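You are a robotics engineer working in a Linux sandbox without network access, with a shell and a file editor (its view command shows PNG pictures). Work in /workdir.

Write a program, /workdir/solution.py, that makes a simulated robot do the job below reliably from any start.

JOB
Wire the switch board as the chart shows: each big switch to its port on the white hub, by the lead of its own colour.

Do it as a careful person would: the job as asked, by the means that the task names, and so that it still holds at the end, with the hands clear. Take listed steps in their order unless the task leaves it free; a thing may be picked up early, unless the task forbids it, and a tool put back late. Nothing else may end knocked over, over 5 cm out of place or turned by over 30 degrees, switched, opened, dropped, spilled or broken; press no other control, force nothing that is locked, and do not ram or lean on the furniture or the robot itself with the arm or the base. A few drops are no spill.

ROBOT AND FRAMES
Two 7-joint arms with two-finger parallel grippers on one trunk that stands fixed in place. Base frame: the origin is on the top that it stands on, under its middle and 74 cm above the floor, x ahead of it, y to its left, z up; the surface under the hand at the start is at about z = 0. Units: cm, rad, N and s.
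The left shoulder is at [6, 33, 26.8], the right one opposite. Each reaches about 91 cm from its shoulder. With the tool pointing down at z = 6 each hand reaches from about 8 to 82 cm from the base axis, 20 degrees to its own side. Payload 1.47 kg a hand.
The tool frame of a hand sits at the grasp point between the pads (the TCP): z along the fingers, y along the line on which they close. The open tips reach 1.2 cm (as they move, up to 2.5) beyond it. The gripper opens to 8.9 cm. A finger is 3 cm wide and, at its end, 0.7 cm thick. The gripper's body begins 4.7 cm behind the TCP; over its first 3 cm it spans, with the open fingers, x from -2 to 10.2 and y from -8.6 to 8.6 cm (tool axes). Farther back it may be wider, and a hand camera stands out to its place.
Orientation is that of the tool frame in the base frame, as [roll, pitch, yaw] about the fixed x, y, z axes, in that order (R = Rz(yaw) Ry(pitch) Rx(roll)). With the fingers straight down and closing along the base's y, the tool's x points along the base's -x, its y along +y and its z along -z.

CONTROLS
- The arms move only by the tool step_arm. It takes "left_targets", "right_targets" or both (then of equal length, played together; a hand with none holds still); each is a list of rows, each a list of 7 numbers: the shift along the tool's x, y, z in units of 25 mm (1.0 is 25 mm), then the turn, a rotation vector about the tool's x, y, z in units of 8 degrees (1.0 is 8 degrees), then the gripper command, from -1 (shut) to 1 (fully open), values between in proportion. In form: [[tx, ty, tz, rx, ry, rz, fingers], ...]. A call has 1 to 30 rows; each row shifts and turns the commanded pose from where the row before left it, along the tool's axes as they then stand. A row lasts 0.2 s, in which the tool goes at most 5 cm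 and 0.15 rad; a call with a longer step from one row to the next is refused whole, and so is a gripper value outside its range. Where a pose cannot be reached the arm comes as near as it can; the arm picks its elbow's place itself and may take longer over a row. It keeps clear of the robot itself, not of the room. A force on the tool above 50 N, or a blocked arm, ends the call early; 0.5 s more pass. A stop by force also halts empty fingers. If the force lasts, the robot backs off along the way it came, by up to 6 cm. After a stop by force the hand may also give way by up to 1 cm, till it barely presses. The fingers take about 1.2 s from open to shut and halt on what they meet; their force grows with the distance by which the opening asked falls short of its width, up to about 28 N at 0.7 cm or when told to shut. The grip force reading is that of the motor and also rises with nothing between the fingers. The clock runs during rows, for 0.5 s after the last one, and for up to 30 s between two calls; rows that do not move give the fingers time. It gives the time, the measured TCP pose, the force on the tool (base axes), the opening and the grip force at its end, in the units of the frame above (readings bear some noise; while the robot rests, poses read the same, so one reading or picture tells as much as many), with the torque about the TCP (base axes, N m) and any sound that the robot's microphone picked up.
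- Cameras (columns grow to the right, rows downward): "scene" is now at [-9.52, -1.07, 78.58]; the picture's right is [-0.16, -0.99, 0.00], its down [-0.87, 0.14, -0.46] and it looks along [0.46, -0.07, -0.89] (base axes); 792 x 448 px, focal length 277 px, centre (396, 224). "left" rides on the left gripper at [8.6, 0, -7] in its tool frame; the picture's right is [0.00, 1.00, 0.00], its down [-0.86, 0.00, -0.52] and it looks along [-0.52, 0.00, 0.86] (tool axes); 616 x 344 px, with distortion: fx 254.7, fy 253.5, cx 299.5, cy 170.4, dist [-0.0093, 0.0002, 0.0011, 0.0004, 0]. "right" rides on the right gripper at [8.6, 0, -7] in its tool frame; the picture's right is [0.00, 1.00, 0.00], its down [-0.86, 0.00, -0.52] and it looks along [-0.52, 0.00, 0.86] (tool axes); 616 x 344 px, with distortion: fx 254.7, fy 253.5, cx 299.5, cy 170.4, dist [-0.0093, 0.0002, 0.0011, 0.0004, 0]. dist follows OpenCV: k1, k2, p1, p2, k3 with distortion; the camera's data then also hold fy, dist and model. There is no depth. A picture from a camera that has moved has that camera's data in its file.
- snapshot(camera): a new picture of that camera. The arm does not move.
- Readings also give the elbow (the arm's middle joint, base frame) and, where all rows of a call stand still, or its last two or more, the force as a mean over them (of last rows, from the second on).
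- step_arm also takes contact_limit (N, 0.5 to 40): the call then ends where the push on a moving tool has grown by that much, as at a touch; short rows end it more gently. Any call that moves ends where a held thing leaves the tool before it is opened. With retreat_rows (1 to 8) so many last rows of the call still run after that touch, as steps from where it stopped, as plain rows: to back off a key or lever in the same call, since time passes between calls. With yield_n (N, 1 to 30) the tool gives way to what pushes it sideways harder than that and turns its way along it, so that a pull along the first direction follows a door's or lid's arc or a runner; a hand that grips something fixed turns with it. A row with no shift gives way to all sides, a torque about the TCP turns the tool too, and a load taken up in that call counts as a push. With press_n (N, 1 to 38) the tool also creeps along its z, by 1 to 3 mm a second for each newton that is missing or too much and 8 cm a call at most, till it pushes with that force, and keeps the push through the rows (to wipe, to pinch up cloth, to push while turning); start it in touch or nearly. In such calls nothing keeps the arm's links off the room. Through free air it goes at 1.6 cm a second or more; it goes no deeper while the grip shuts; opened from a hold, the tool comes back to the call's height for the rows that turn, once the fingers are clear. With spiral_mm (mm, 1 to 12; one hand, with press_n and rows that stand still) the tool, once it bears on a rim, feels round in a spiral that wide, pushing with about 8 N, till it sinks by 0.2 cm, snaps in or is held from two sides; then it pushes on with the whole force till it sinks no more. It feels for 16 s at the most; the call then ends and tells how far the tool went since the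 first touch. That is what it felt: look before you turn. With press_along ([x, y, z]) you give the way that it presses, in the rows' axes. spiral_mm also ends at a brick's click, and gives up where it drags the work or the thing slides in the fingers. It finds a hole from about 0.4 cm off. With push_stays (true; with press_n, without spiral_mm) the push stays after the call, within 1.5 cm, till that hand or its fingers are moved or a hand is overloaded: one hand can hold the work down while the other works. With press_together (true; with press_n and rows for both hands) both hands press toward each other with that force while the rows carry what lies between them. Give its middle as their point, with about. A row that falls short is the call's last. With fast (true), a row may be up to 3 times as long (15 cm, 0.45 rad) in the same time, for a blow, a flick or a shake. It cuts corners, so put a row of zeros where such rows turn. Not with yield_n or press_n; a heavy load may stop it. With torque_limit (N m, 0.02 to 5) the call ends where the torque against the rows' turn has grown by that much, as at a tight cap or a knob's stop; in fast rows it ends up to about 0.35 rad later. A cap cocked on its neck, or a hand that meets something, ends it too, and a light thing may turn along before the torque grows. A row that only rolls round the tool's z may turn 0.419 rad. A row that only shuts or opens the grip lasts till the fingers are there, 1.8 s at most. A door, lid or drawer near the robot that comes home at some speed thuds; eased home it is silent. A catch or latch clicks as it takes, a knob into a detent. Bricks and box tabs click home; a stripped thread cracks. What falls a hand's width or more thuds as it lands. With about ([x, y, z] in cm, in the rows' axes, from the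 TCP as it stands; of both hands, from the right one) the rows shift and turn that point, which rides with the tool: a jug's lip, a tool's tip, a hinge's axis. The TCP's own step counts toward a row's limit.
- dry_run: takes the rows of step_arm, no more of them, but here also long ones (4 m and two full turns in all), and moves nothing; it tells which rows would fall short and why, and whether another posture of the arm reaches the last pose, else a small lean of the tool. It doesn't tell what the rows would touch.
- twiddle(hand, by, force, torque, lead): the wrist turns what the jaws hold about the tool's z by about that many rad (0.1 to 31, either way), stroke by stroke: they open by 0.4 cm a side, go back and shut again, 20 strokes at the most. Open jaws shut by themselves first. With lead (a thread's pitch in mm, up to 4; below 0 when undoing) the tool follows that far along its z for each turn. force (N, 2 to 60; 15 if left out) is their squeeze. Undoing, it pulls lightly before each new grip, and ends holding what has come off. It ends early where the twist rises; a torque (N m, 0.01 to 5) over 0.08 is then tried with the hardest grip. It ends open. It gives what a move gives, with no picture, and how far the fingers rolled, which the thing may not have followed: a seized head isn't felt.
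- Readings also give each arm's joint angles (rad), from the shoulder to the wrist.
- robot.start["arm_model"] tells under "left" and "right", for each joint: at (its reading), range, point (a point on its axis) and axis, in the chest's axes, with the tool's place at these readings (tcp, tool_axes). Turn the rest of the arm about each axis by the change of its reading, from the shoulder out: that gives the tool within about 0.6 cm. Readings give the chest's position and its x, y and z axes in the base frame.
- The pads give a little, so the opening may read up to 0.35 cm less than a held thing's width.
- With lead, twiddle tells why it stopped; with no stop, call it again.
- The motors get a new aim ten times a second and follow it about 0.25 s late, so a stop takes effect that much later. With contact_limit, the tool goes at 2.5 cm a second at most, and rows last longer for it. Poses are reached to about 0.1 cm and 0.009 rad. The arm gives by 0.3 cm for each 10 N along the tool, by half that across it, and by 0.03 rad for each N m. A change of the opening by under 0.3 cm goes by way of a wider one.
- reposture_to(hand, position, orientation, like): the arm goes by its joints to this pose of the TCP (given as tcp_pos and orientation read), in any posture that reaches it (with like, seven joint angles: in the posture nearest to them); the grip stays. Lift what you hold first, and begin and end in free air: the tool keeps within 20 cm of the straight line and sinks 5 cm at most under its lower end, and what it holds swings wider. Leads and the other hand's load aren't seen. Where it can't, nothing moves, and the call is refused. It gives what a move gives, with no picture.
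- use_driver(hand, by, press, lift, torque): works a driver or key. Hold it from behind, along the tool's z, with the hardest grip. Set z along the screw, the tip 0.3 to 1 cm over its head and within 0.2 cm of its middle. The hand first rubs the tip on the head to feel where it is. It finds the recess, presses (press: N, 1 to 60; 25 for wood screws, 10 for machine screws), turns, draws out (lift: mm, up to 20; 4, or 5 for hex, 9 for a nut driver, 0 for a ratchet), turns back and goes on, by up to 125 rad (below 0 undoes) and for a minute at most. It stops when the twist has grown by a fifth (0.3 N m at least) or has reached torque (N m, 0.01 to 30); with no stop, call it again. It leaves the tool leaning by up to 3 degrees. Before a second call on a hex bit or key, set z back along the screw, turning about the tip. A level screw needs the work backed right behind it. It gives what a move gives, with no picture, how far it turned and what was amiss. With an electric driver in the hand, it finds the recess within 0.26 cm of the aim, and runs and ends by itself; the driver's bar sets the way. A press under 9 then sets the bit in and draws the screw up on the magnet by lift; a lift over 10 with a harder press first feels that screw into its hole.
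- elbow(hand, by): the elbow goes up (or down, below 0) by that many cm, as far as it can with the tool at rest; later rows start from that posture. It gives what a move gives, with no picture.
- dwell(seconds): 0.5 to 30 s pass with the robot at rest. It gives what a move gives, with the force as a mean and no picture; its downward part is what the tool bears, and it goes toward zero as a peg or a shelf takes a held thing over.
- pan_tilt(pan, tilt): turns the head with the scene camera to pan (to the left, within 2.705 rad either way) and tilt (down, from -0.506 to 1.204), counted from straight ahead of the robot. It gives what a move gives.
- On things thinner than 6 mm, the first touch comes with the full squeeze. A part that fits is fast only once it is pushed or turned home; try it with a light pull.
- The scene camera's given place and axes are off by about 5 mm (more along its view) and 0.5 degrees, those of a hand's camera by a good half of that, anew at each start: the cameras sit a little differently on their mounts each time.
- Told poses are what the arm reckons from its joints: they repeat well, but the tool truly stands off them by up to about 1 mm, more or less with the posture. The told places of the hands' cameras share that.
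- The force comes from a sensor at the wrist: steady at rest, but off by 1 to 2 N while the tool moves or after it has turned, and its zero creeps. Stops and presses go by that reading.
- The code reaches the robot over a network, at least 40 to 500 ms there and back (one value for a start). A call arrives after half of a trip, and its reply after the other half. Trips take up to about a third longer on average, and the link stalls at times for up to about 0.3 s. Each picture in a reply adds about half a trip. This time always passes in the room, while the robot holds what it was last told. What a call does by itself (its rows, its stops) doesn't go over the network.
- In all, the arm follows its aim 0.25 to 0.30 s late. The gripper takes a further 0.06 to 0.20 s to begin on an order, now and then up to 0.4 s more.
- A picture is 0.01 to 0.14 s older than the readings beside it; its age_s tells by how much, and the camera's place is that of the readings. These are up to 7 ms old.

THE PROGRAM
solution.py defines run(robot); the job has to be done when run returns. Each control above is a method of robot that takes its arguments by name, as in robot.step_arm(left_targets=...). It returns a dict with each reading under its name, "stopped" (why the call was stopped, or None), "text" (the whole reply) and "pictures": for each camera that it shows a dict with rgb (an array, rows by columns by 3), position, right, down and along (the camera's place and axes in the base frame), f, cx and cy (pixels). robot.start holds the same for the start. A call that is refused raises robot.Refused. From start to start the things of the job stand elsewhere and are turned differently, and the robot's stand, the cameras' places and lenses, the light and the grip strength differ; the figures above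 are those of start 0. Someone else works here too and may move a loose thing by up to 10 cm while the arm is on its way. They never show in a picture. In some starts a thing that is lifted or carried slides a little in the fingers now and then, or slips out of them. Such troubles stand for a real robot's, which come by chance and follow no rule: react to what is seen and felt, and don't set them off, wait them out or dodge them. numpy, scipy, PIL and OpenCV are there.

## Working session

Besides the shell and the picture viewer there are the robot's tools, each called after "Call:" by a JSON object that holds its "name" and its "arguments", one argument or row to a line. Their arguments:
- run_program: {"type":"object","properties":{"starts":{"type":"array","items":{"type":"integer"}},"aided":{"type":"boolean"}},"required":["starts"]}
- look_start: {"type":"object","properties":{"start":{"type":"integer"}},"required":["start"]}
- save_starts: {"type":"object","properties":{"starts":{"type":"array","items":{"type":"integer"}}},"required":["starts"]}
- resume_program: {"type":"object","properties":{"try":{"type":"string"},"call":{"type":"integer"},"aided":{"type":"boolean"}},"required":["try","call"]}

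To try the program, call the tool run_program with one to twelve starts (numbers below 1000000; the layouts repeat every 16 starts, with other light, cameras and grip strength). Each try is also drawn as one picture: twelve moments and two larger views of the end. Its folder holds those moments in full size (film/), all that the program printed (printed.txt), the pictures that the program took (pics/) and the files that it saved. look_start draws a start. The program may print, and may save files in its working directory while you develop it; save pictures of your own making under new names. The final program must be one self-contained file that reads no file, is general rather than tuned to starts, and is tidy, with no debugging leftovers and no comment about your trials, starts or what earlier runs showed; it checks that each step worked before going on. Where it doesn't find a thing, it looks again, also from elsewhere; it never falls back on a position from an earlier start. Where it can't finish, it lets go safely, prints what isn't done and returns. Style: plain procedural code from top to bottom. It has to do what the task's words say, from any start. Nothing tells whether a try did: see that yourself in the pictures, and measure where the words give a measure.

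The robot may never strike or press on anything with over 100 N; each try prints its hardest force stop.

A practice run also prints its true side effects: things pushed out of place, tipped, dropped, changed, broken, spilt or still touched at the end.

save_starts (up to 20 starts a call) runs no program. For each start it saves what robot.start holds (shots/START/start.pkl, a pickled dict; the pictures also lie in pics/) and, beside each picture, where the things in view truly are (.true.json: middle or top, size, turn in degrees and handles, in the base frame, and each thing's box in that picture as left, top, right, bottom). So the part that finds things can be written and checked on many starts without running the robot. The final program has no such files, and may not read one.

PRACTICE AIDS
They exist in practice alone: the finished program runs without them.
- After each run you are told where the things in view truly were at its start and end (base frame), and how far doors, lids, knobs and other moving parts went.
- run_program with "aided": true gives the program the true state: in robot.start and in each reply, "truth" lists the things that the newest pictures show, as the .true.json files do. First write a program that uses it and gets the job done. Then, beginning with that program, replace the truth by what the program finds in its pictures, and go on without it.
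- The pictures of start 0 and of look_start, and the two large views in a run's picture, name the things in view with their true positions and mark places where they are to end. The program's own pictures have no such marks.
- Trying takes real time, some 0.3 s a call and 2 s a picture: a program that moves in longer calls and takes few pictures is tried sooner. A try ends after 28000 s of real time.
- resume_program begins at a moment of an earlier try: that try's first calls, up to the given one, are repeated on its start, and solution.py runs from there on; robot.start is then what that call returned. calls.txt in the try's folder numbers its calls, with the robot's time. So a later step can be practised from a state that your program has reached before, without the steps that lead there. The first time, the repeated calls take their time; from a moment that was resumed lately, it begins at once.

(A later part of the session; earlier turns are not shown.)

```bash
cd /workdir; ls runs/002_start0 runs/002_start0/pics; cut -c1-330 runs/002_start0/printed.txt | head -70; head -20 runs/002_start0/calls.txt; python3 -c "
import pickle
P=pickle.load(open('runs/002_start0/mypics.pkl','rb'))
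for i,p in enumerate(P):
    for t in p['truth']:
        if 'plug' not in t['name'] and 'lead' not in t['name'] and i<3: print(i,t)
"
```

```text
runs/002_start0:
calls.txt
film
film.png
mypics.pkl
pics
printed.txt
solution.py

runs/002_start0/pics:
000_left.json
000_left.png
000_right.json
000_right.png
000_scene.json
000_scene.png
003_scene.json
003_scene.png
005_left.json
005_left.png
007_left.json
007_left.png
010_left.json
010_left.png
012_left.json
012_left.png
015_left.json
015_left.png
017_left.json
017_left.png
027_left.json
027_left.png
035_left.json
035_left.png
054_right.json
054_right.png
057_right.json
057_right.png
[{'name': 'yellow lead', 'centre': [24.0, 17.6, 0.3], 'corners': [[15.9, 16.3, 0.4], [17.5, 12.9, 0.6], [33.3, 19.0, 0.6], [32.1, 24.4, 0.6]], 'top_z': 0.6}, {'name': 'yellow plug', 'centre': [34.1, 25.5, 0.6], 'size': [1.2, 1.2, 5.0], 'yaw': 121.0, 'tilt': 90, 'foot_top_z': [0.0, 1.2]}, {'name': 'yellow plug', 'centre': [35.3, 
move right [ 30 -35  30] -> [30.0, -35.04, 30.02] [3.138, 0.003, 3.141] F [-0.6, -0.1, -0.1] gap 8.88 0.1 t 1.8 None []
t: 1.8
left_tcp_pos: [41.21, 21.0, 29.55]
left_orientation: [3.141, -0.002, -3.138]
left_wrist_force: [-0.1, -0.1, -0.1]
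left_moment: [0.0, -0.02, 0.01]
left_finger_gap: 8.88
left_grip_force: 0.0
left_joint angles: [0.431, -0.361, -0.087, 2.206, -0.03, 1.299, -2.782]
left_elbow: [1.2, 35.7, 56.11]
right_tcp_pos: [30.0, -35.04, 30.02]
right_orientation: [3.138, 0.003, 3.141]
right_wrist_force: [-0.6, -0.1, -0.1]
right_moment: [0.0, -0.09, 0.0]
right_finger_gap: 8.88
right_grip_force: 0.1
right_joint angles: [1.0, -1.154, -0.599, 2.459, -0.548, 1.726, -2.512]
right_elbow: [-5.08, -55.59, 42.7]
right joints allow a turn about the tool's z of: [6.283, -1.571]
chest position: [0.02, 0.01, 26.79]
chest axes: [[1.0, -0.0001, 0.0], [0.0001, 1.0, 0.0], [0.0, 0.0, 1.0]]
head pan, tilt: [-0.162, 1.087]
dict_keys(['stopped', 'text', 't', 'left_tcp_pos', 'left_orientation', 'left_wrist_force', 'left_moment', 'left_finger_gap', 'left_grip_force', 'left_joint angles', 'left_elbow', 'right_tcp_pos', 'right_orientation', 'right_wrist_force', 'right_moment', 'right_finger_gap', 'right_grip_force', 'right_joint angles', 'right_elbow',
move left [30 35 30] -> [37.64, 25.26, 29.39] [3.138, -0.005, 3.136] F [-0.1, 0.1, -0.2] gap 8.88 0.1 t 4.1 stopped in row 4 (left hand): the arm was blocked (forearm on something outside); the commanded pose is now the measured one []
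snap 0 scene ['stopped', 'text', 'taken', 'truth', 'pictures']
taken
[{'name': 'yellow lead', 'centre': [24.0, 17.6, 0.3], 'corners': [[15.9, 16.3, 0.4], [17.5, 12.9, 0.6], [33.3, 19.0, 0.6], [32.1, 24.4, 0.6]], 'top_z': 0.6}, {'name': 'yellow plug', 'centre': [34.1, 25.5, 0.6], 'size': [1.2, 1.2, 5.0], 'yaw': 121.0, 'tilt': 90, 'foot_top_z': [0.0, 1.2]}, {'name': 'yellow plug', 'centre': [35.3, 
move left [36  0 22] -> [35.97, -0.02, 21.96] [3.136, 0.499, 3.14] F [-0.5, -0.5, 0.4] gap 8.88 0.1 t 7.1 None []
snap 1 left ['stopped', 'text', 'taken', 'truth', 'pictures']
[{'name': 'yellow lead', 'centre': [24.0, 17.6, 0.3], 'corners': [[15.9, 16.3, 0.4], [17.5, 12.9, 0.6], [33.3, 19.0, 0.6], [32.1, 24.4, 0.6]], 'top_z': 0.6}, {'name': 'yellow plug', 'centre': [34.1, 25.5, 0.6], 'size': [1.2, 1.2, 5.0], 'yaw': 121.0, 'tilt': 90, 'foot_top_z': [0.0, 1.2]}, {'name': 'yellow plug', 'centre': [35.3, 
move left [44  0 14] -> [44.04, 0.01, 14.0] [-3.14, 0.349, -3.14] F [-0.4, 0.0, -0.1] gap 8.88 0.1 t 9.4 None []
snap 2 left ['stopped', 'text', 'taken', 'truth', 'pictures']
[{'name': 'yellow lead', 'centre': [24.0, 17.6, 0.3], 'corners': [[15.9, 16.3, 0.4], [17.5, 12.9, 0.6], [33.3, 19.0, 0.6], [32.1, 24.4, 0.6]], 'top_z': 0.6}, {'name': 'yellow plug', 'centre': [34.1, 25.5, 0.6], 'size': [1.2, 1.2, 5.0], 'yaw': 121.0, 'tilt': 90, 'foot_top_z': [0.0, 1.2]}, {'name': 'yellow plug', 'centre': [35.3, 
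move left [43  0  8] -> [42.96, -0.04, 7.97] [-3.137, 0.499, 3.139] F [-0.7, -0.4, 0.1] gap 8.88 0.0 t 11.5 None []
snap 3 left ['stopped', 'text', 'taken', 'truth', 'pictures']
[{'name': 'yellow lead', 'centre': [24.0, 17.6, 0.3], 'corners': [[15.9, 16.3, 0.4], [17.5, 12.9, 0.6], [33.3, 19.0, 0.6], [32.1, 24.4, 0.6]], 'top_z': 0.6}, {'name': 'yellow plug', 'centre': [34.1, 25.5, 0.6], 'size': [1.2, 1.2, 5.0], 'yaw': 121.0, 'tilt': 90, 'foot_top_z': [0.0, 1.2]}, {'name': 'yellow plug', 'centre': [35.3, 
move left [43 16  8] -> [42.96, 16.04, 8.16] [3.138, 0.505, -3.138] F [-0.6, -0.3, -0.2] gap 8.88 0.1 t 14.1 None []
snap 4 left ['stopped', 'text', 'taken', 'truth', 'pictures']
move left [38.  12.8 12. ] -> [38.01, 12.71, 11.98] [-3.137, -0.002, -3.096] F [0.1, -0.4, -0.1] gap 8.88 0.2 t 16.6 None []
snap 5 left ['stopped', 'text', 'taken', 'truth', 'pictures']
move left [40.  12.8  5. ] -> [40.07, 12.95, 5.01] [-3.14, -0.005, -3.093] F [-0.2, -0.1, 0.2] gap 8.88 0.0 t 18.6 None []
snap 6 left ['stopped', 'text', 'taken', 'truth', 'pictures']
move left [36.5 12.8  5. ] -> [36.52, 12.82, 4.89] [3.133, 0.01, -3.086] F [0.0, 0.1, -0.2] gap 8.88 0.1 t 20.3 None []
move left [36.5 12.8  5. ] -> [36.47, 12.7, 5.04] [-3.14, -0.003, -3.096] F [-0.1, 0.0, -0.1] gap 6.67 0.1 t 21.5 None []
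0.5 6.67 22.7
move left [36.5 12.8  5. ] -> [36.48, 12.79, 5.02] [-3.14, -0.004, -3.087] F [0.0, 0.1, -0.2] gap 4.47 0.0 t 24.4 None []
0 4.47 25.5
move left [36.5 12.8  5. ] -> [36.48, 12.79, 5.02] [-3.14, -0.004, -3.087] F [-0.3, -0.1, -0.1] gap 3.08 0.0 t 27.2 None []
-0.3 3.08 28.4
snap 7 left ['stopped', 'text', 'taken', 'truth', 'pictures']
move left [36.5 12.8  5. ] -> [36.53, 12.92, 4.95] [-3.138, 0.005, -3.096] F [-0.2, -0.1, -0.1] gap 2.2 0.1 t 30.7 None []
-0.5 2.2 31.8
move left [36.5 12.8  5. ] -> [36.54, 12.68, 5.06] [3.136, 0.0, -3.096] F [-0.2, -0.3, -0.2] gap 1.27 0.2 t 33.5 None []
-0.7 1.27 34.6
move left [36.5 12.8  5. ] -> [36.45, 12.83, 4.94] [-3.138, -0.001, -3.087] F [-0.2, -0.1, -0.1] gap 0.0 22.8 t 36.3 None []
-1 0.0 37.5
snap 8 left ['stopped', 'text', 'taken', 'truth', 'pictures']
move left [40 18  5] -> [40.06, 18.05, 5.03] [3.136, -0.002, -3.096] F [-0.3, -0.2, 0.0] gap 0.0 21.9 t 39.5 None []
move left [40.  18.   1.5] -> [40.08, 17.99, 2.38] [-3.14, 0.0, -3.096] F [0.2, 0.1, 0.1] gap 0.0 22.7 t 43.6 stopped in row 16 (left hand): the force on the tool changed by as much as was asked; the commanded pose now lies on the row's line, as far along as the tool got []
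t: 43.6
left_tcp_pos: [40.08, 17.99, 2.38]
left_orientation: [-3.14, 0.0, -3.096]
left_wrist_force: [0.2, 0.1, 0.1]
left_moment: [-0.01, 0.02, 0.0]
left_finger_gap: 0.0
left_grip_force: 22.7
left_joint angles: [0.332, 0.119, 0.079, 2.608, -0.017, 0.415, -2.669]
left_elbow: [14.12, 29.8, 55.28]
right_tcp_pos: [30.03, -35.0, 30.01]
1 1.8 s step_arm
2 4.1 s step_arm
3 4.5 s snapshot
4 7.1 s step_arm
5 7.5 s snapshot
6 9.4 s step_arm
7 9.9 s snapshot
8 11.5 s step_arm
9 11.9 s snapshot
10 14.1 s step_arm
11 14.5 s snapshot
12 16.6 s step_arm
13 17.0 s snapshot
14 18.6 s step_arm
15 19.0 s snapshot
16 20.3 s step_arm
17 21.5 s step_arm
18 22.7 s step_arm
19 24.4 s step_arm
20 25.5 s step_arm
0 {'name': 'shaft sleeve', 'centre': [26.2, -36.5, 2.5], 'size': [1.4, 1.4, 3.0], 'yaw': 90.0, 'tilt': 0, 'foot_top_z': [1.0, 4.0]}
1 {'name': 'switch board', 'centre': [50.8, -0.1, 3.1], 'size': [56.0, 8.0, 6.2], 'yaw': -89.0, 'tilt': 0, 'foot_top_z': [0.0, 6.2]}
2 {'name': 'switch board', 'centre': [50.8, -0.1, 3.1], 'size': [56.0, 8.0, 6.2], 'yaw': -89.0, 'tilt': 0, 'foot_top_z': [0.0, 6.2]}
```

View /workdir/runs/002_start0/film.png

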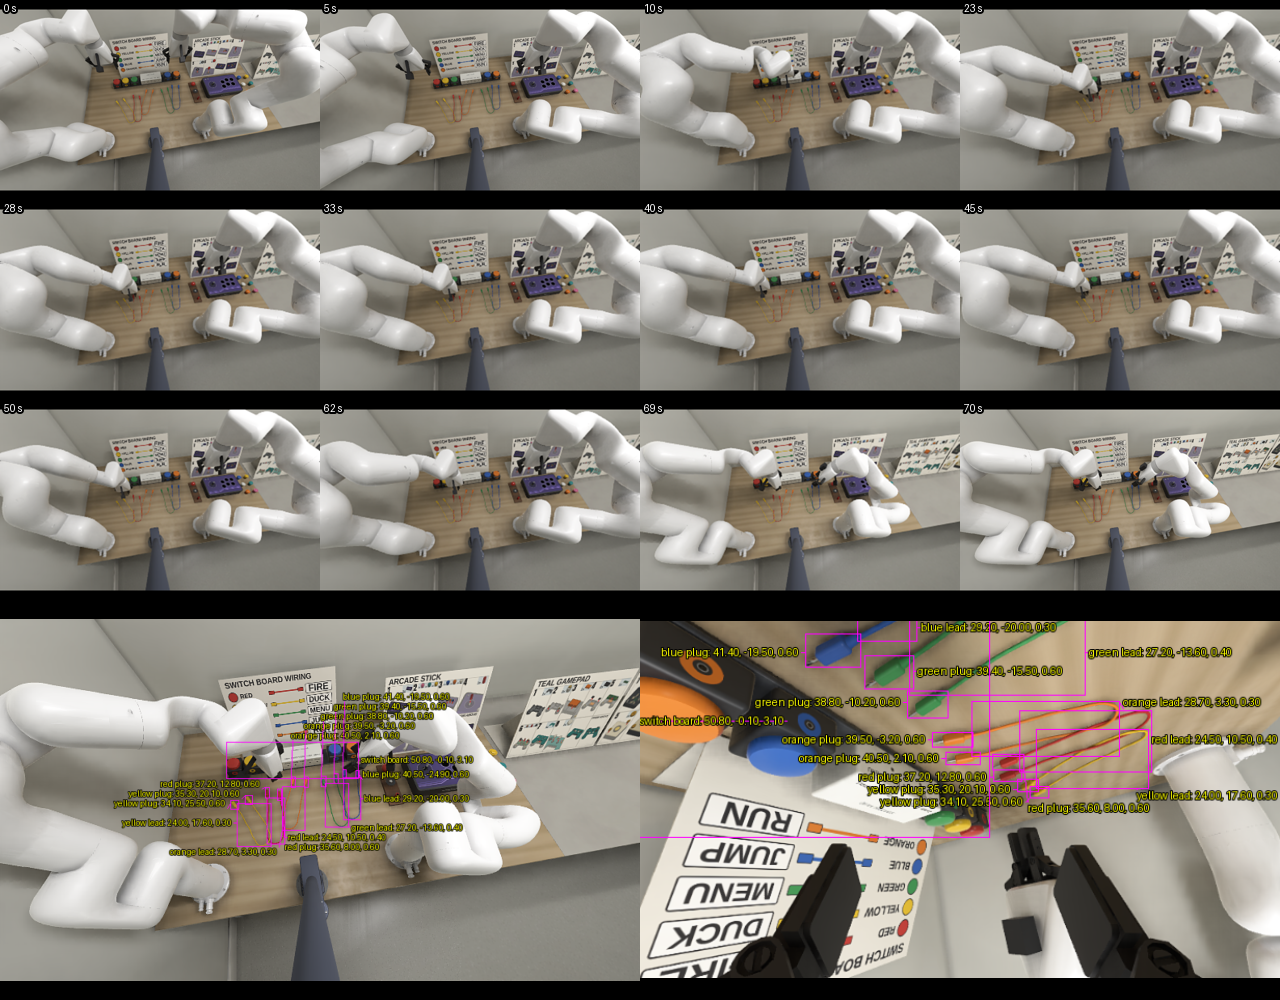

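```bash
cd /workdir; cat > dev/mont.py <<'EOF'
import sys,cv2,numpy as np,glob,os
def mont(ims,cols,path,labels=None):
    h=max(i.shape[0] for i in ims);w=max(i.shape[1] for i in ims)
    rows=(len(ims)+cols-1)//cols
    M=np.zeros((rows*h,cols*w,3),np.uint8)
    for k,i in enumerate(ims):
        if i.ndim==2: i=cv2.cvtColor(i,cv2.COLOR_GRAY2BGR)
        y,x=k//cols*h,k%cols*w
        M[y:y+i.shape[0],x:x+i.shape[1]]=i
        if labels:
            cv2.putText(M,labels[k],(x+3,y+14),0,0.45,(0,0,0),3);cv2.putText(M,labels[k],(x+3,y+14),0,0.45,(255,255,255),1)
    cv2.imwrite(path,M)
if __name__=='__main__':
    out,cols,sc,crop=sys.argv[1],int(sys.argv[2]),float(sys.argv[3]),sys.argv[4]
    ims=[]
    for f in sys.argv[5:]:
        i=cv2.imread(f)
        if crop!='-':
            a,b,c,d=map(int,crop.split(','));i=i[b:d,a:c]
        ims.append(cv2.resize(i,None,fx=sc,fy=sc,interpolation=cv2.INTER_CUBIC if sc>=1 else cv2.INTER_AREA))
    mont(ims,cols,out,[os.path.basename(f)[:-4] for f in sys.argv[5:]])
EOF
P=runs/002_start0/pics; python3 dev/mont.py v/a.png 2 1.5 - $P/005_left.png $P/007_left.png $P/010_left.png $P/012_left.png;  python3 dev/mont.py v/b.png 2 1.5 - $P/015_left.png $P/017_left.png $P/027_left.png $P/035_left.png
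```

```text
(no output)
```

View /workdir/v/a.png

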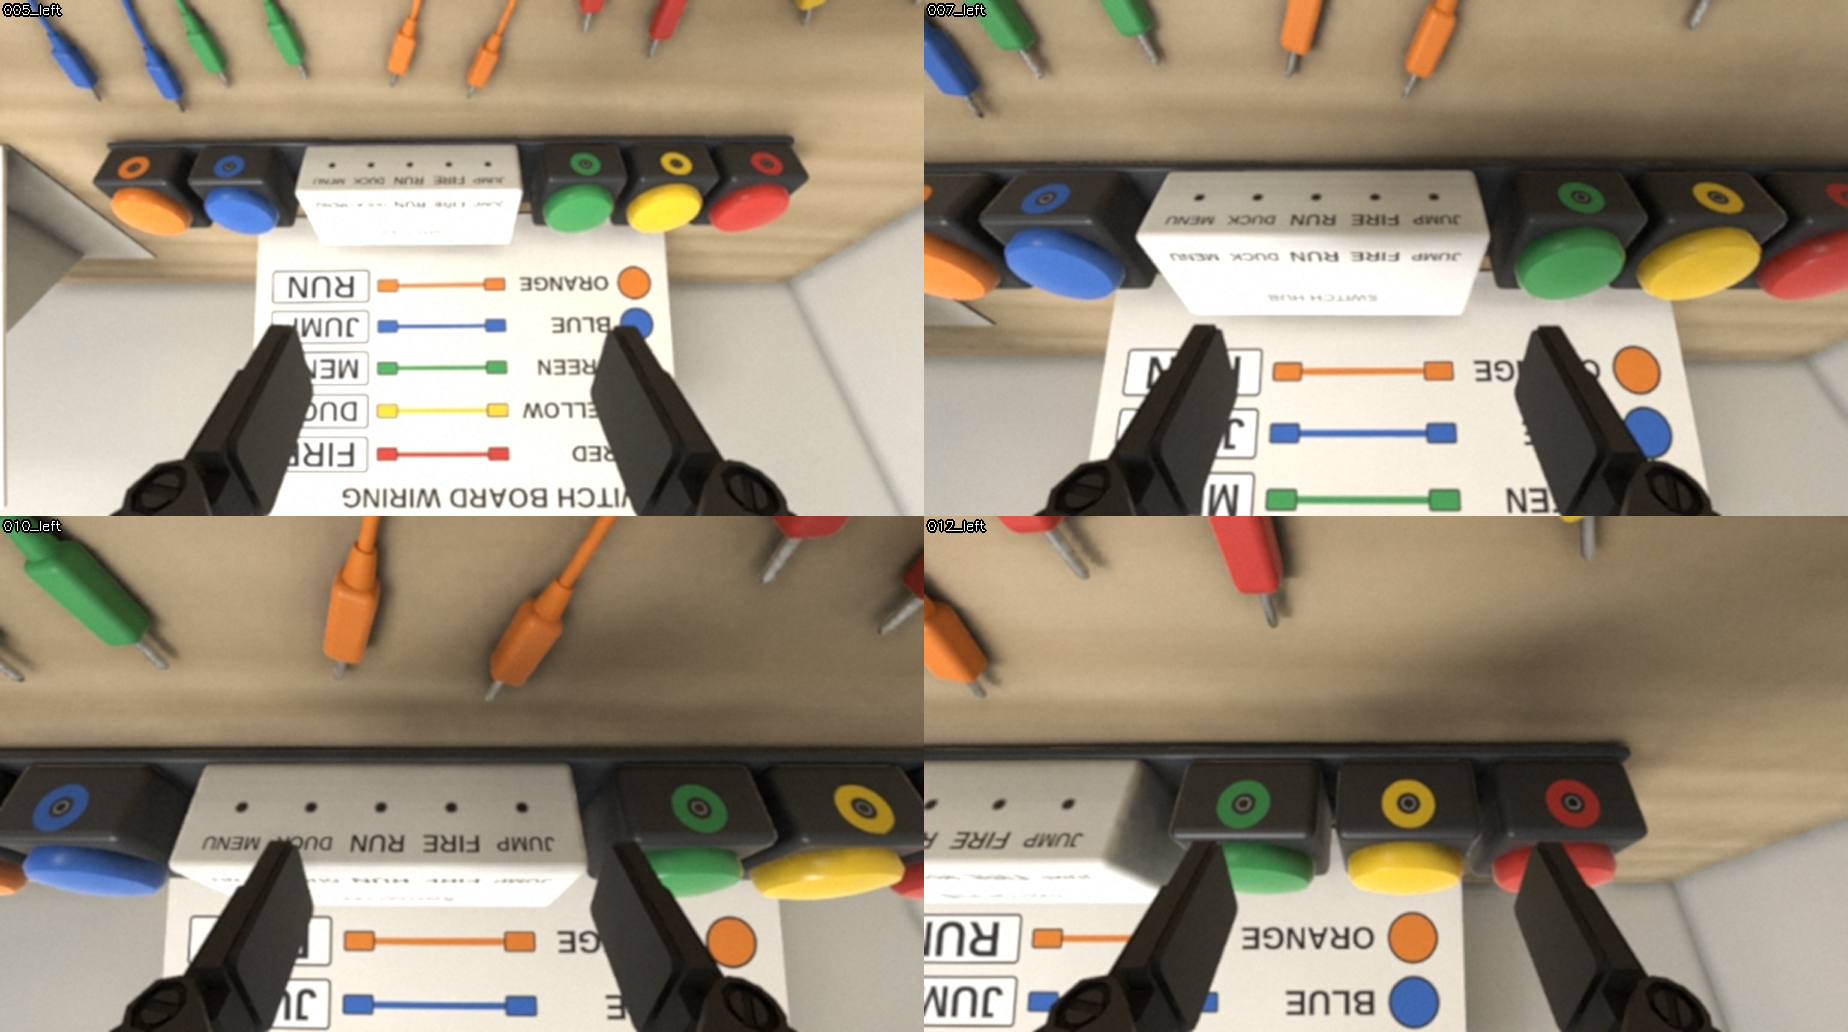

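View /workdir/v/b.png

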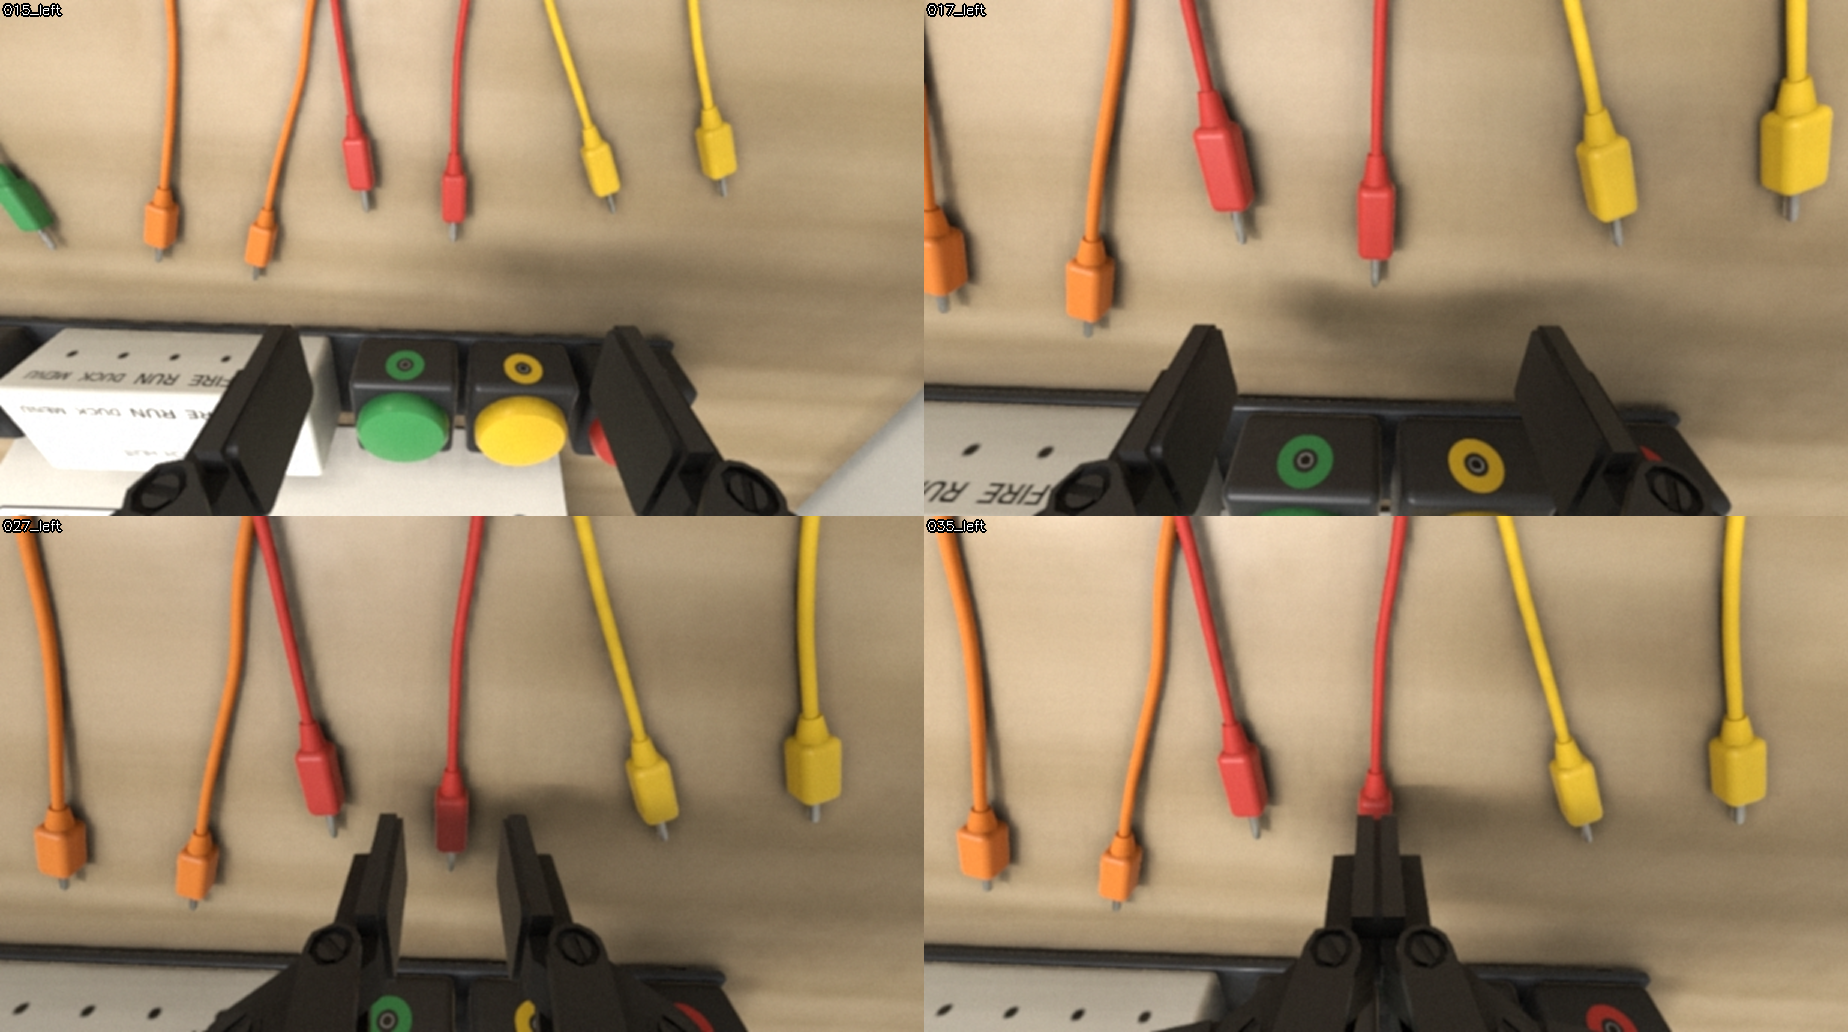

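```bash
cd /workdir; cat > dev/cam.py <<'EOF'
import numpy as np,cv2,pickle,json,glob,os
from scipy.spatial.transform import Rotation as Rot
from scipy import ndimage as ndi
np.set_printoptions(precision=3,suppress=True,linewidth=200)
def axes(p): return np.array([p['right'],p['down'],p['along']],float)
def proj(p,X):
    q=(np.asarray(X,float)-p['position'])@axes(p).T
    x,y=q[...,0]/q[...,2],q[...,1]/q[...,2]
    k1,k2,p1,p2,k3=p.get('dist',np.zeros(5))
    r=x*x+y*y;s=1+r*(k1+r*(k2+r*k3))
    return np.stack([p['f']*(x*s+2*p1*x*y+p2*(r+2*x*x))+p['cx'],p.get('fy',p['f'])*(y*s+p1*(r+2*y*y)+2*p2*x*y)+p['cy']],-1)
def ray(p,uv):
    K=np.array([[p['f'],0,p['cx']],[0,p.get('fy',p['f']),p['cy']],[0,0,1]])
    n=cv2.undistortPoints(np.array(uv,float).reshape(-1,1,2),K,np.array(p.get('dist',np.zeros(5)),float)).reshape(-1,2)
    d=np.c_[n,np.ones(len(n))]@axes(p)
    return (d/np.linalg.norm(d,axis=1)[:,None]).reshape(np.shape(uv)[:-1]+(3,))
def tri(obs):
    A=np.zeros((3,3));b=np.zeros(3)
    for p,uv in obs:
        d=ray(p,uv);M=np.eye(3)-np.outer(d,d);A+=M;b+=M@p['position']
    X=np.linalg.solve(A,b)
    return X,[float(np.linalg.norm(proj(p,X)-uv)) for p,uv in obs]
def load(f):
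    p=json.load(open(f[:-4]+'.json'))
    p={k:(np.array(v) if isinstance(v,list) else v) for k,v in p.items()}
    p['rgb']=cv2.imread(f)[...,::-1].copy()
    return p
EOF
cat > dev/m1.py <<'EOF'
from cam import *
from mont import mont
P=pickle.load(open('runs/002_start0/mypics.pkl','rb'))
def dark(p,uv,r=4):
    g=p['rgb'].astype(float).mean(2);u,v=np.array(uv)/1.5
    for _ in range(3):
        i,j=int(round(v)),int(round(u));w=g[i-r-2:i+r+3,j-r-2:j+r+3];w=np.clip(np.median(w)*0.85-w,0,None)
        c=ndi.center_of_mass(w);v,u=i-r-2+c[0],j-r-2+c[1]
    return np.array([u,v])
def col(p,uv):
    im=p['rgb'].astype(float);u,v=np.array(uv)/1.5
    c=im.max(2)-im.min(2);i,j=int(v),int(u)
    m=c>0.5*c[i-14:i+14,j-14:j+14].max() if p is not P[1] else c>0.5*c[i-7:i+7,j-9:j+9].max()
    m=ndi.binary_fill_holes(m);L,_=ndi.label(m);mm=L==L[i,j]
    cc=ndi.center_of_mass(mm);return np.array(cc[::-1])
H={1:[(332,165),(371,164),(409,164),(449,164),(488,164)],2:[(275,197),(333,197),(392,197),(451,197),(510,196)],3:[(241,291),(311,291),(381,291),(451,291),(521,291)]}
for k in range(5): print(tri([(P[i],dark(P[i],H[i][k])) for i in H]))
for n,o in dict(g={1:(585,164),2:(657,197),3:(699,292),4:(320,288),5:(405,365),6:(381,461)},y={1:(676,163),2:(794,197),3:(862,292),4:(484,288),5:(523,368),6:(552,464)},r={1:(767,163),4:(648,287)},b={1:(229,166),2:(122,198),3:(61,291)},o={1:(134,167)}).items():
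    if len(o)>1: print(n,tri([(P[i],col(P[i],o[i])) for i in o]))
    else:
        d=ray(P[1],col(P[1],o[1]));print(n,P[1]['position']+d*(3-P[1]['position'][2])/d[2])
def rect(p,o,a,b,w,h,s):
    u,v=np.meshgrid(np.arange(int(w*s))/s-w/2,np.arange(int(h*s))/s-h/2)
    uv=proj(p,np.array(o)+u[...,None]*np.array(a)+v[...,None]*np.array(b)).astype(np.float32)
    im=cv2.remap(p['rgb'][...,::-1],uv[...,0],uv[...,1],cv2.INTER_CUBIC)
    for x in np.arange(w/2%1,w,1):
        for y in np.arange(h/2%1,h,1): cv2.circle(im,(int(x*s),int(y*s)),1,(255,0,255),-1)
    return im
a=np.radians(3);ex=[np.cos(a),np.sin(a),0];ey=[-np.sin(a),np.cos(a),0]
mont([rect(P[6],[37.2,12.8,z],ex,ey,8,4,80) for z in(0.6,1.2)]+[rect(P[3],[47.5,-3,3],[0.017,-1,0],[0,0,-1],20,10,32),rect(P[4],[47.2,17,3],[0.017,-1,0],[0,0,-1],20,10,32)],2,'v/a.png')
EOF
python3 dev/m1.py
```

```text
(array([46.988, -8.908,  3.159]), [0.3297717276462377, 0.11815525231907166, 0.7161701362210764])
(array([46.931, -5.915,  3.19 ]), [0.28950474524970865, 0.05228816144947958, 0.5871277972485576])
(array([46.881, -2.936,  3.211]), [0.24741090836023807, 0.07842507293271839, 0.4789701866999514])
(array([46.833,  0.033,  3.237]), [0.17984890160947556, 0.10567224024532258, 0.28471512783040476])
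(array([46.806,  2.994,  3.245]), [0.04469619708933432, 0.0958719383806035, 0.109732497327324])
g (array([46.862, 10.49 ,  3.145]), [0.1637849346062182, 0.39722413488014613, 1.4103958900492692, 0.9094322324362334, 1.0403428550160045, 1.6825802036046338])
y (array([46.81 , 17.466,  3.149]), [0.15746519399315473, 0.41326749361347276, 1.622537739740709, 0.9850895594287932, 1.153131570678329, 1.7055238382824687])
r (array([46.721, 24.405,  3.231]), [0.19352404086411631, 0.2781060220922402])
b (array([ 47.095, -16.905,   3.145]), [0.3848194835615455, 0.1669088845459221, 0.9664653112043079])
o [ 47.26 -24.57   3.  ]
```

View /workdir/v/a.png

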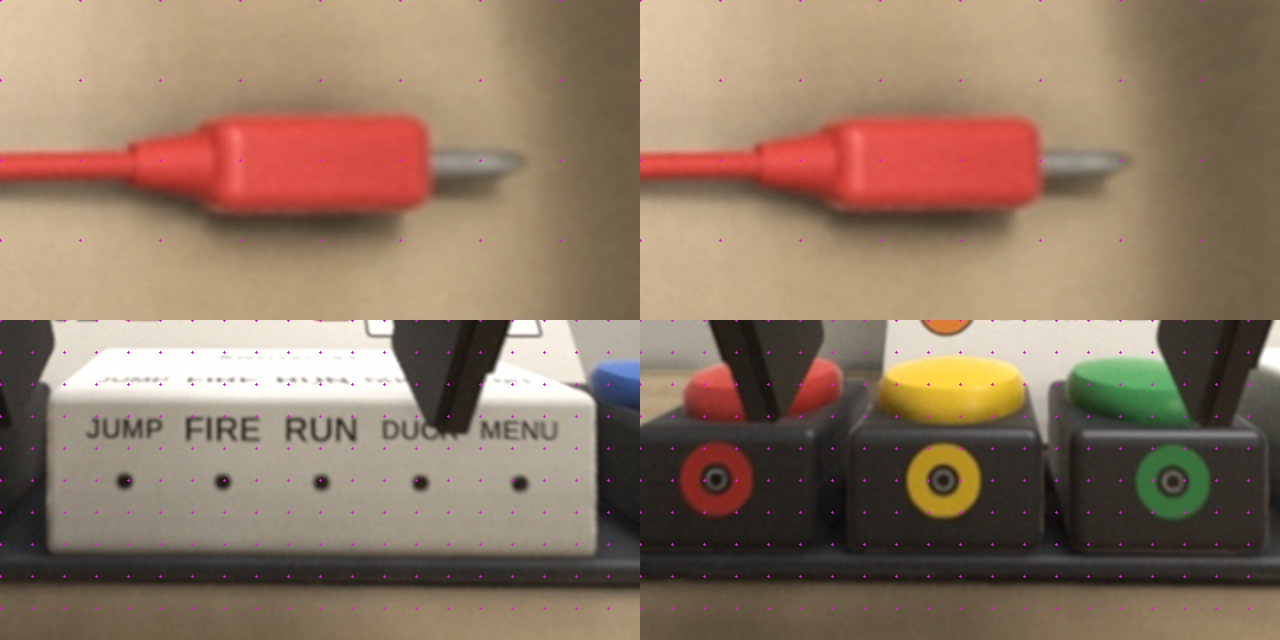

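```bash
cd /workdir; cat > dev/head.py <<'EOF'
import numpy as np, cv2, pickle
from scipy.spatial.transform import Rotation as Rot
np.set_printoptions(precision=3,suppress=True,linewidth=200)
S={}
CMD={}
def keep(r):
    S['r']=r
    return r
def pose(h):
    r=S['r']
    return np.array(r[h+'_tcp_pos'],float), Rot.from_euler('xyz',r[h+'_orientation']).as_matrix()
def ori(yaw=0,lean=0):
    return Rot.from_euler('z',yaw).as_matrix()@Rot.from_euler('y',-lean).as_matrix()@np.diag([-1.,1,-1])
def rows_to(p,R,p1,R1,g,step=4.0,turn=0.14):
    rv=Rot.from_matrix(R.T@R1).as_rotvec()
    n=int(max(1,np.ceil(np.linalg.norm(p1-p)/step),np.ceil(np.linalg.norm(rv)/turn)))
    out=[]
    for i in range(n):
        Ri=R@Rot.from_rotvec(rv*i/n).as_matrix()
        out.append([float(x) for x in list(Ri.T@(p1-p)/n/2.5)+list(rv/n/np.radians(8))+[g]])
    return out
def show(h,tag=''):
    r=S['r'];p,R=pose(h);p1,R1=CMD[h]
    extra=[l for l in r['text'].split('\n') if not l.startswith(('t:','left_','right_','chest','head','left joints','right joints'))]
    print(tag,h[0],p1,'err',p-p1,Rot.from_matrix(R@R1.T).as_rotvec(),'F',r[h+'_wrist_force'],r[h+'_moment'],'gap',r[h+'_finger_gap'],r[h+'_grip_force'],'t',r['t'],'elb',r[h+'_elbow'],extra)
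def move(robot,h,p1,R1=None,g=1,step=4.0,tag='',**kw):
    if h not in CMD: CMD[h]=pose(h)
    p,R=CMD[h]
    if R1 is None: R1=R
    p1=np.array(p1,float)
    rows=rows_to(p,R,p1,R1,g,step)
    for i in range(0,len(rows),30):
        r=keep(robot.step_arm(**{h+'_targets':rows[i:i+30]},**kw))
        if r['stopped']: break
    CMD[h]=(p1,R1)
    show(h,tag)
    if r['stopped']:
        if "row's line" in r['stopped']:
            d=(p1-p)/np.linalg.norm(p1-p);CMD[h]=(p+d*(d@(pose(h)[0]-p)),R1)
        else: CMD[h]=pose(h)
    return r
def rel(robot,h,d,g,**kw): return move(robot,h,CMD[h][0]+d,None,g,**kw)
PICS=[]
def snap(robot,c):
    r=robot.snapshot(camera=c)
    print('snap',len(PICS),c,[(t['name'][0],t['centre'],t['yaw'],t['tilt']) for t in r.get('truth',[]) if t['name'] in S.get('watch',[])])
    PICS.append(dict(r['pictures'][c],cam=c,truth=r.get('truth'),reading={k:v for k,v in S['r'].items() if k not in('pictures','truth','arm_model')}))
    pickle.dump(PICS,open('mypics.pkl','wb'))
    return r
EOF
cat dev/head.py > solution.py; cat >> solution.py <<'EOF'
def run(robot):
    keep(robot.start); h='left'; S['watch']=['red plug','switch board']
    a=np.radians(3);e=np.array([np.cos(a),np.sin(a),0])
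    move(robot,'right',[35,-30,30],ori(),1)
    g=np.array([37.2,12.8,2.6])-0.7*e
    move(robot,h,g+[0,0,4],ori(a),-0.4)
    keep(robot.dwell(seconds=1));show(h,'dwell')
    for ax in (1,2):
        for s in [1]*6+[-1]*6:
            rel(robot,h,np.eye(3)[ax]*0.03*s,-0.4,tag='small')
    move(robot,h,g,ori(a),-0.4,step=1)
    snap(robot,h)
    move(robot,h,g,ori(a),-1)
    snap(robot,h)
    rel(robot,h,[0,0,4],-1,step=1)
    snap(robot,h)
    b=np.radians(1)
    move(robot,h,[42.5,-0.1,6.6],ori(b),-1,step=2)
    move(robot,h,[43,-0.1,5.0],ori(b),-1,step=2)
    snap(robot,h);snap(robot,'scene')
    for i in range(22):
        r=rel(robot,h,[0.15,0.0026,0],-1,tag='in')
        if i%4==3: snap(robot,h)
        if abs(r['left_wrist_force'][0])>15: break
    snap(robot,h)
    for i in range(10):
        r=rel(robot,h,[-0.15,-0.0026,0],-1,tag='out')
    snap(robot,h)
EOF
```

```text
(no output)
```

Call:
{"name": "run_program", "arguments": {
  "starts": [0],
  "aided": true
}}

```text
start 0: the program ran to its end; ended at 73 s after 62 calls; force stops 0; side effects: switch red lead a is still touched; picture: runs/003_start0/film.png
truly, at the start (base frame, cm): yellow lead middle [24.0, 17.6, 0.3]; yellow plug middle [34.1, 25.5, 0.6], turned 121.0 degrees; yellow plug middle [35.3, 20.1, 0.6], turned 119.0 degrees; red lead middle [24.5, 10.5, 0.4]; red plug middle [37.2, 12.8, 0.6], turned 93.0 degrees; red plug middle [35.6, 8.0, 0.6], turned 95.0 degrees; orange lead middle [28.7, 3.3, 0.3]; orange plug middle [40.5, 2.1, 0.6], turned 70.0 degrees; orange plug middle [39.5, -3.2, 0.6], turned 68.0 degrees; green lead middle [27.2, -13.6, 0.4]; green plug middle [38.8, -10.2, 0.6], turned 97.0 degrees; green plug middle [39.4, -15.5, 0.6], turned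 91.0 degrees; blue lead middle [29.2, -20.0, 0.3]; blue plug middle [41.4, -19.5, 0.6], turned 82.0 degrees; blue plug middle [40.5, -24.9, 0.6], turned 79.0 degrees; ball top middle [39.6, -36.5, 2.7], turned 90.0 degrees
truly, at the end (base frame, cm): yellow lead middle [26.9, 14.6, 0.4]; yellow plug middle [34.0, 25.5, 0.6], turned 130.0 degrees; yellow plug middle [36.4, 20.7, 0.6], turned 141.0 degrees; red lead middle [30.5, 3.9, 1.0]; red plug middle [43.8, -0.2, 3.0], turned 91.0 degrees; red plug middle [37.0, 7.1, 0.6], turned 129.0 degrees; orange lead middle [28.7, 3.2, 0.3]; orange plug middle [40.5, 2.1, 0.6], turned 70.0 degrees; orange plug middle [39.5, -3.2, 0.6], turned 68.0 degrees; green lead middle [27.2, -13.6, 0.4]; green plug middle [38.8, -10.2, 0.6], turned 97.0 degrees; green plug middle [39.4, -15.5, 0.6], turned 91.0 degrees; blue lead middle [29.2, -20.0, 0.3]; blue plug middle [41.4, -19.5, 0.6], turned 82.0 degrees; blue plug middle [40.5, -24.9, 0.6], turned 79.0 degrees; switch board middle [50.8, -0.1, 3.1], turned -89.0 degrees
[44.3, -0.3, 3.0], 90.0, 90), ('r', [37.0, 7.1, 0.6], 129.0, 90), ('s', [50.8, -0.1, 3.1], -89.0, 0)]
in l [44.35  -0.077  5.   ] err [-0.76  -0.183 -0.01 ] [ 0.003  0.007 -0.007] F [-12.9, 1.1, 3.9] [0.08, 0.1, 0.04] gap 1.2 27.9 t 57.7 elb [18.71, 23.6, 52.1] []
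in l [44.5   -0.074  5.   ] err [-0.9   -0.196 -0.01 ] [ 0.005  0.009 -0.007] F [-14.6, 1.9, 4.8] [0.08, 0.12, 0.06] gap 1.2 27.4 t 58.9 elb [18.71, 23.61, 52.01] []
in l [44.65  -0.071  5.   ] err [-1.04  -0.199  0.   ] [ 0.004  0.01  -0.011] F [-18.2, 2.1, 6.0] [0.03, 0.16, 0.05] gap 1.2 27.8 t 60.0 elb [18.71, 23.61, 52.01] []
snap 7 left [('r', [44.3, -0.3, 3.0], 90.0, 89), ('r', [37.0, 7.1, 0.6], 129.0, 90), ('s', [50.8, -0.1, 3.1], -89.0, 0)]
out l [44.5   -0.074  5.   ] err [-0.9   -0.206 -0.01 ] [ 0.003  0.01  -0.011] F [-16.6, 1.2, 5.1] [0.02, 0.12, 0.03] gap 1.2 28.1 t 61.9 elb [18.71, 23.61, 52.01] []
out l [44.35  -0.077  5.   ] err [-0.76  -0.213 -0.02 ] [ 0.004  0.007 -0.009] F [-13.0, 1.2, 3.9] [0.03, 0.1, 0.04] gap 1.2 27.5 t 63.0 elb [18.71, 23.61, 52.01] []
out l [44.2   -0.079  5.   ] err [-0.61  -0.211 -0.02 ] [ 0.002  0.005 -0.007] F [-11.2, 0.7, 3.0] [0.01, 0.11, 0.02] gap 1.2 27.5 t 64.2 elb [18.69, 23.6, 52.1] []
out l [44.05  -0.082  5.   ] err [-0.47  -0.208 -0.03 ] [ 0.     0.002 -0.007] F [-7.6, -0.6, 0.8] [-0.01, 0.09, -0.02] gap 1.2 27.6 t 65.4 elb [18.6, 23.58, 52.1] []
out l [43.9   -0.084  5.   ] err [-0.32  -0.206 -0.01 ] [-0.002  0.005 -0.005] F [-6.3, -1.9, 0.3] [-0.02, 0.08, -0.07] gap 1.2 27.6 t 66.5 elb [18.71, 23.71, 52.11] []
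out l [43.75  -0.087  5.   ] err [-0.18  -0.163  0.01 ] [-0.002  0.005  0.   ] F [-2.9, -0.8, -0.7] [-0.02, 0.01, -0.03] gap 1.2 27.9 t 67.7 elb [18.61, 23.7, 52.12] []
out l [43.6  -0.09  5.  ] err [-0.04 -0.08 -0.01] [-0.002  0.002  0.002] F [-1.8, -0.5, -0.3] [0.0, -0.05, -0.02] gap 1.2 28.3 t 68.9 elb [18.61, 23.7, 52.12] []
out l [43.45  -0.092  5.   ] err [ 0.04  -0.028  0.12 ] [-0.002 -0.     0.002] F [-0.5, 0.1, -0.1] [-0.01, -0.07, -0.02] gap 1.2 27.9 t 70.0 elb [18.4, 23.81, 52.2] []
out l [43.3   -0.095  5.   ] err [-0.07  -0.095  0.06 ] [0.001 0.002 0.   ] F [-0.4, -0.2, -0.1] [0.03, -0.06, -0.01] gap 1.2 28.1 t 71.2 elb [18.4, 23.8, 52.28] []
out l [43.15  -0.097  5.   ] err [-0.02  -0.083  0.05 ] [-0.002  0.002  0.002] F [-0.2, 0.0, 0.0] [0.0, -0.03, 0.0] gap 1.2 27.5 t 72.4 elb [18.29, 23.8, 52.3] []
snap 8 left [('r', [43.8, -0.2, 3.0], 91.0, 90), ('r', [37.0, 7.1, 0.6], 129.0, 90), ('s', [50.8, -0.1, 3.1], -89.0, 0)]
```

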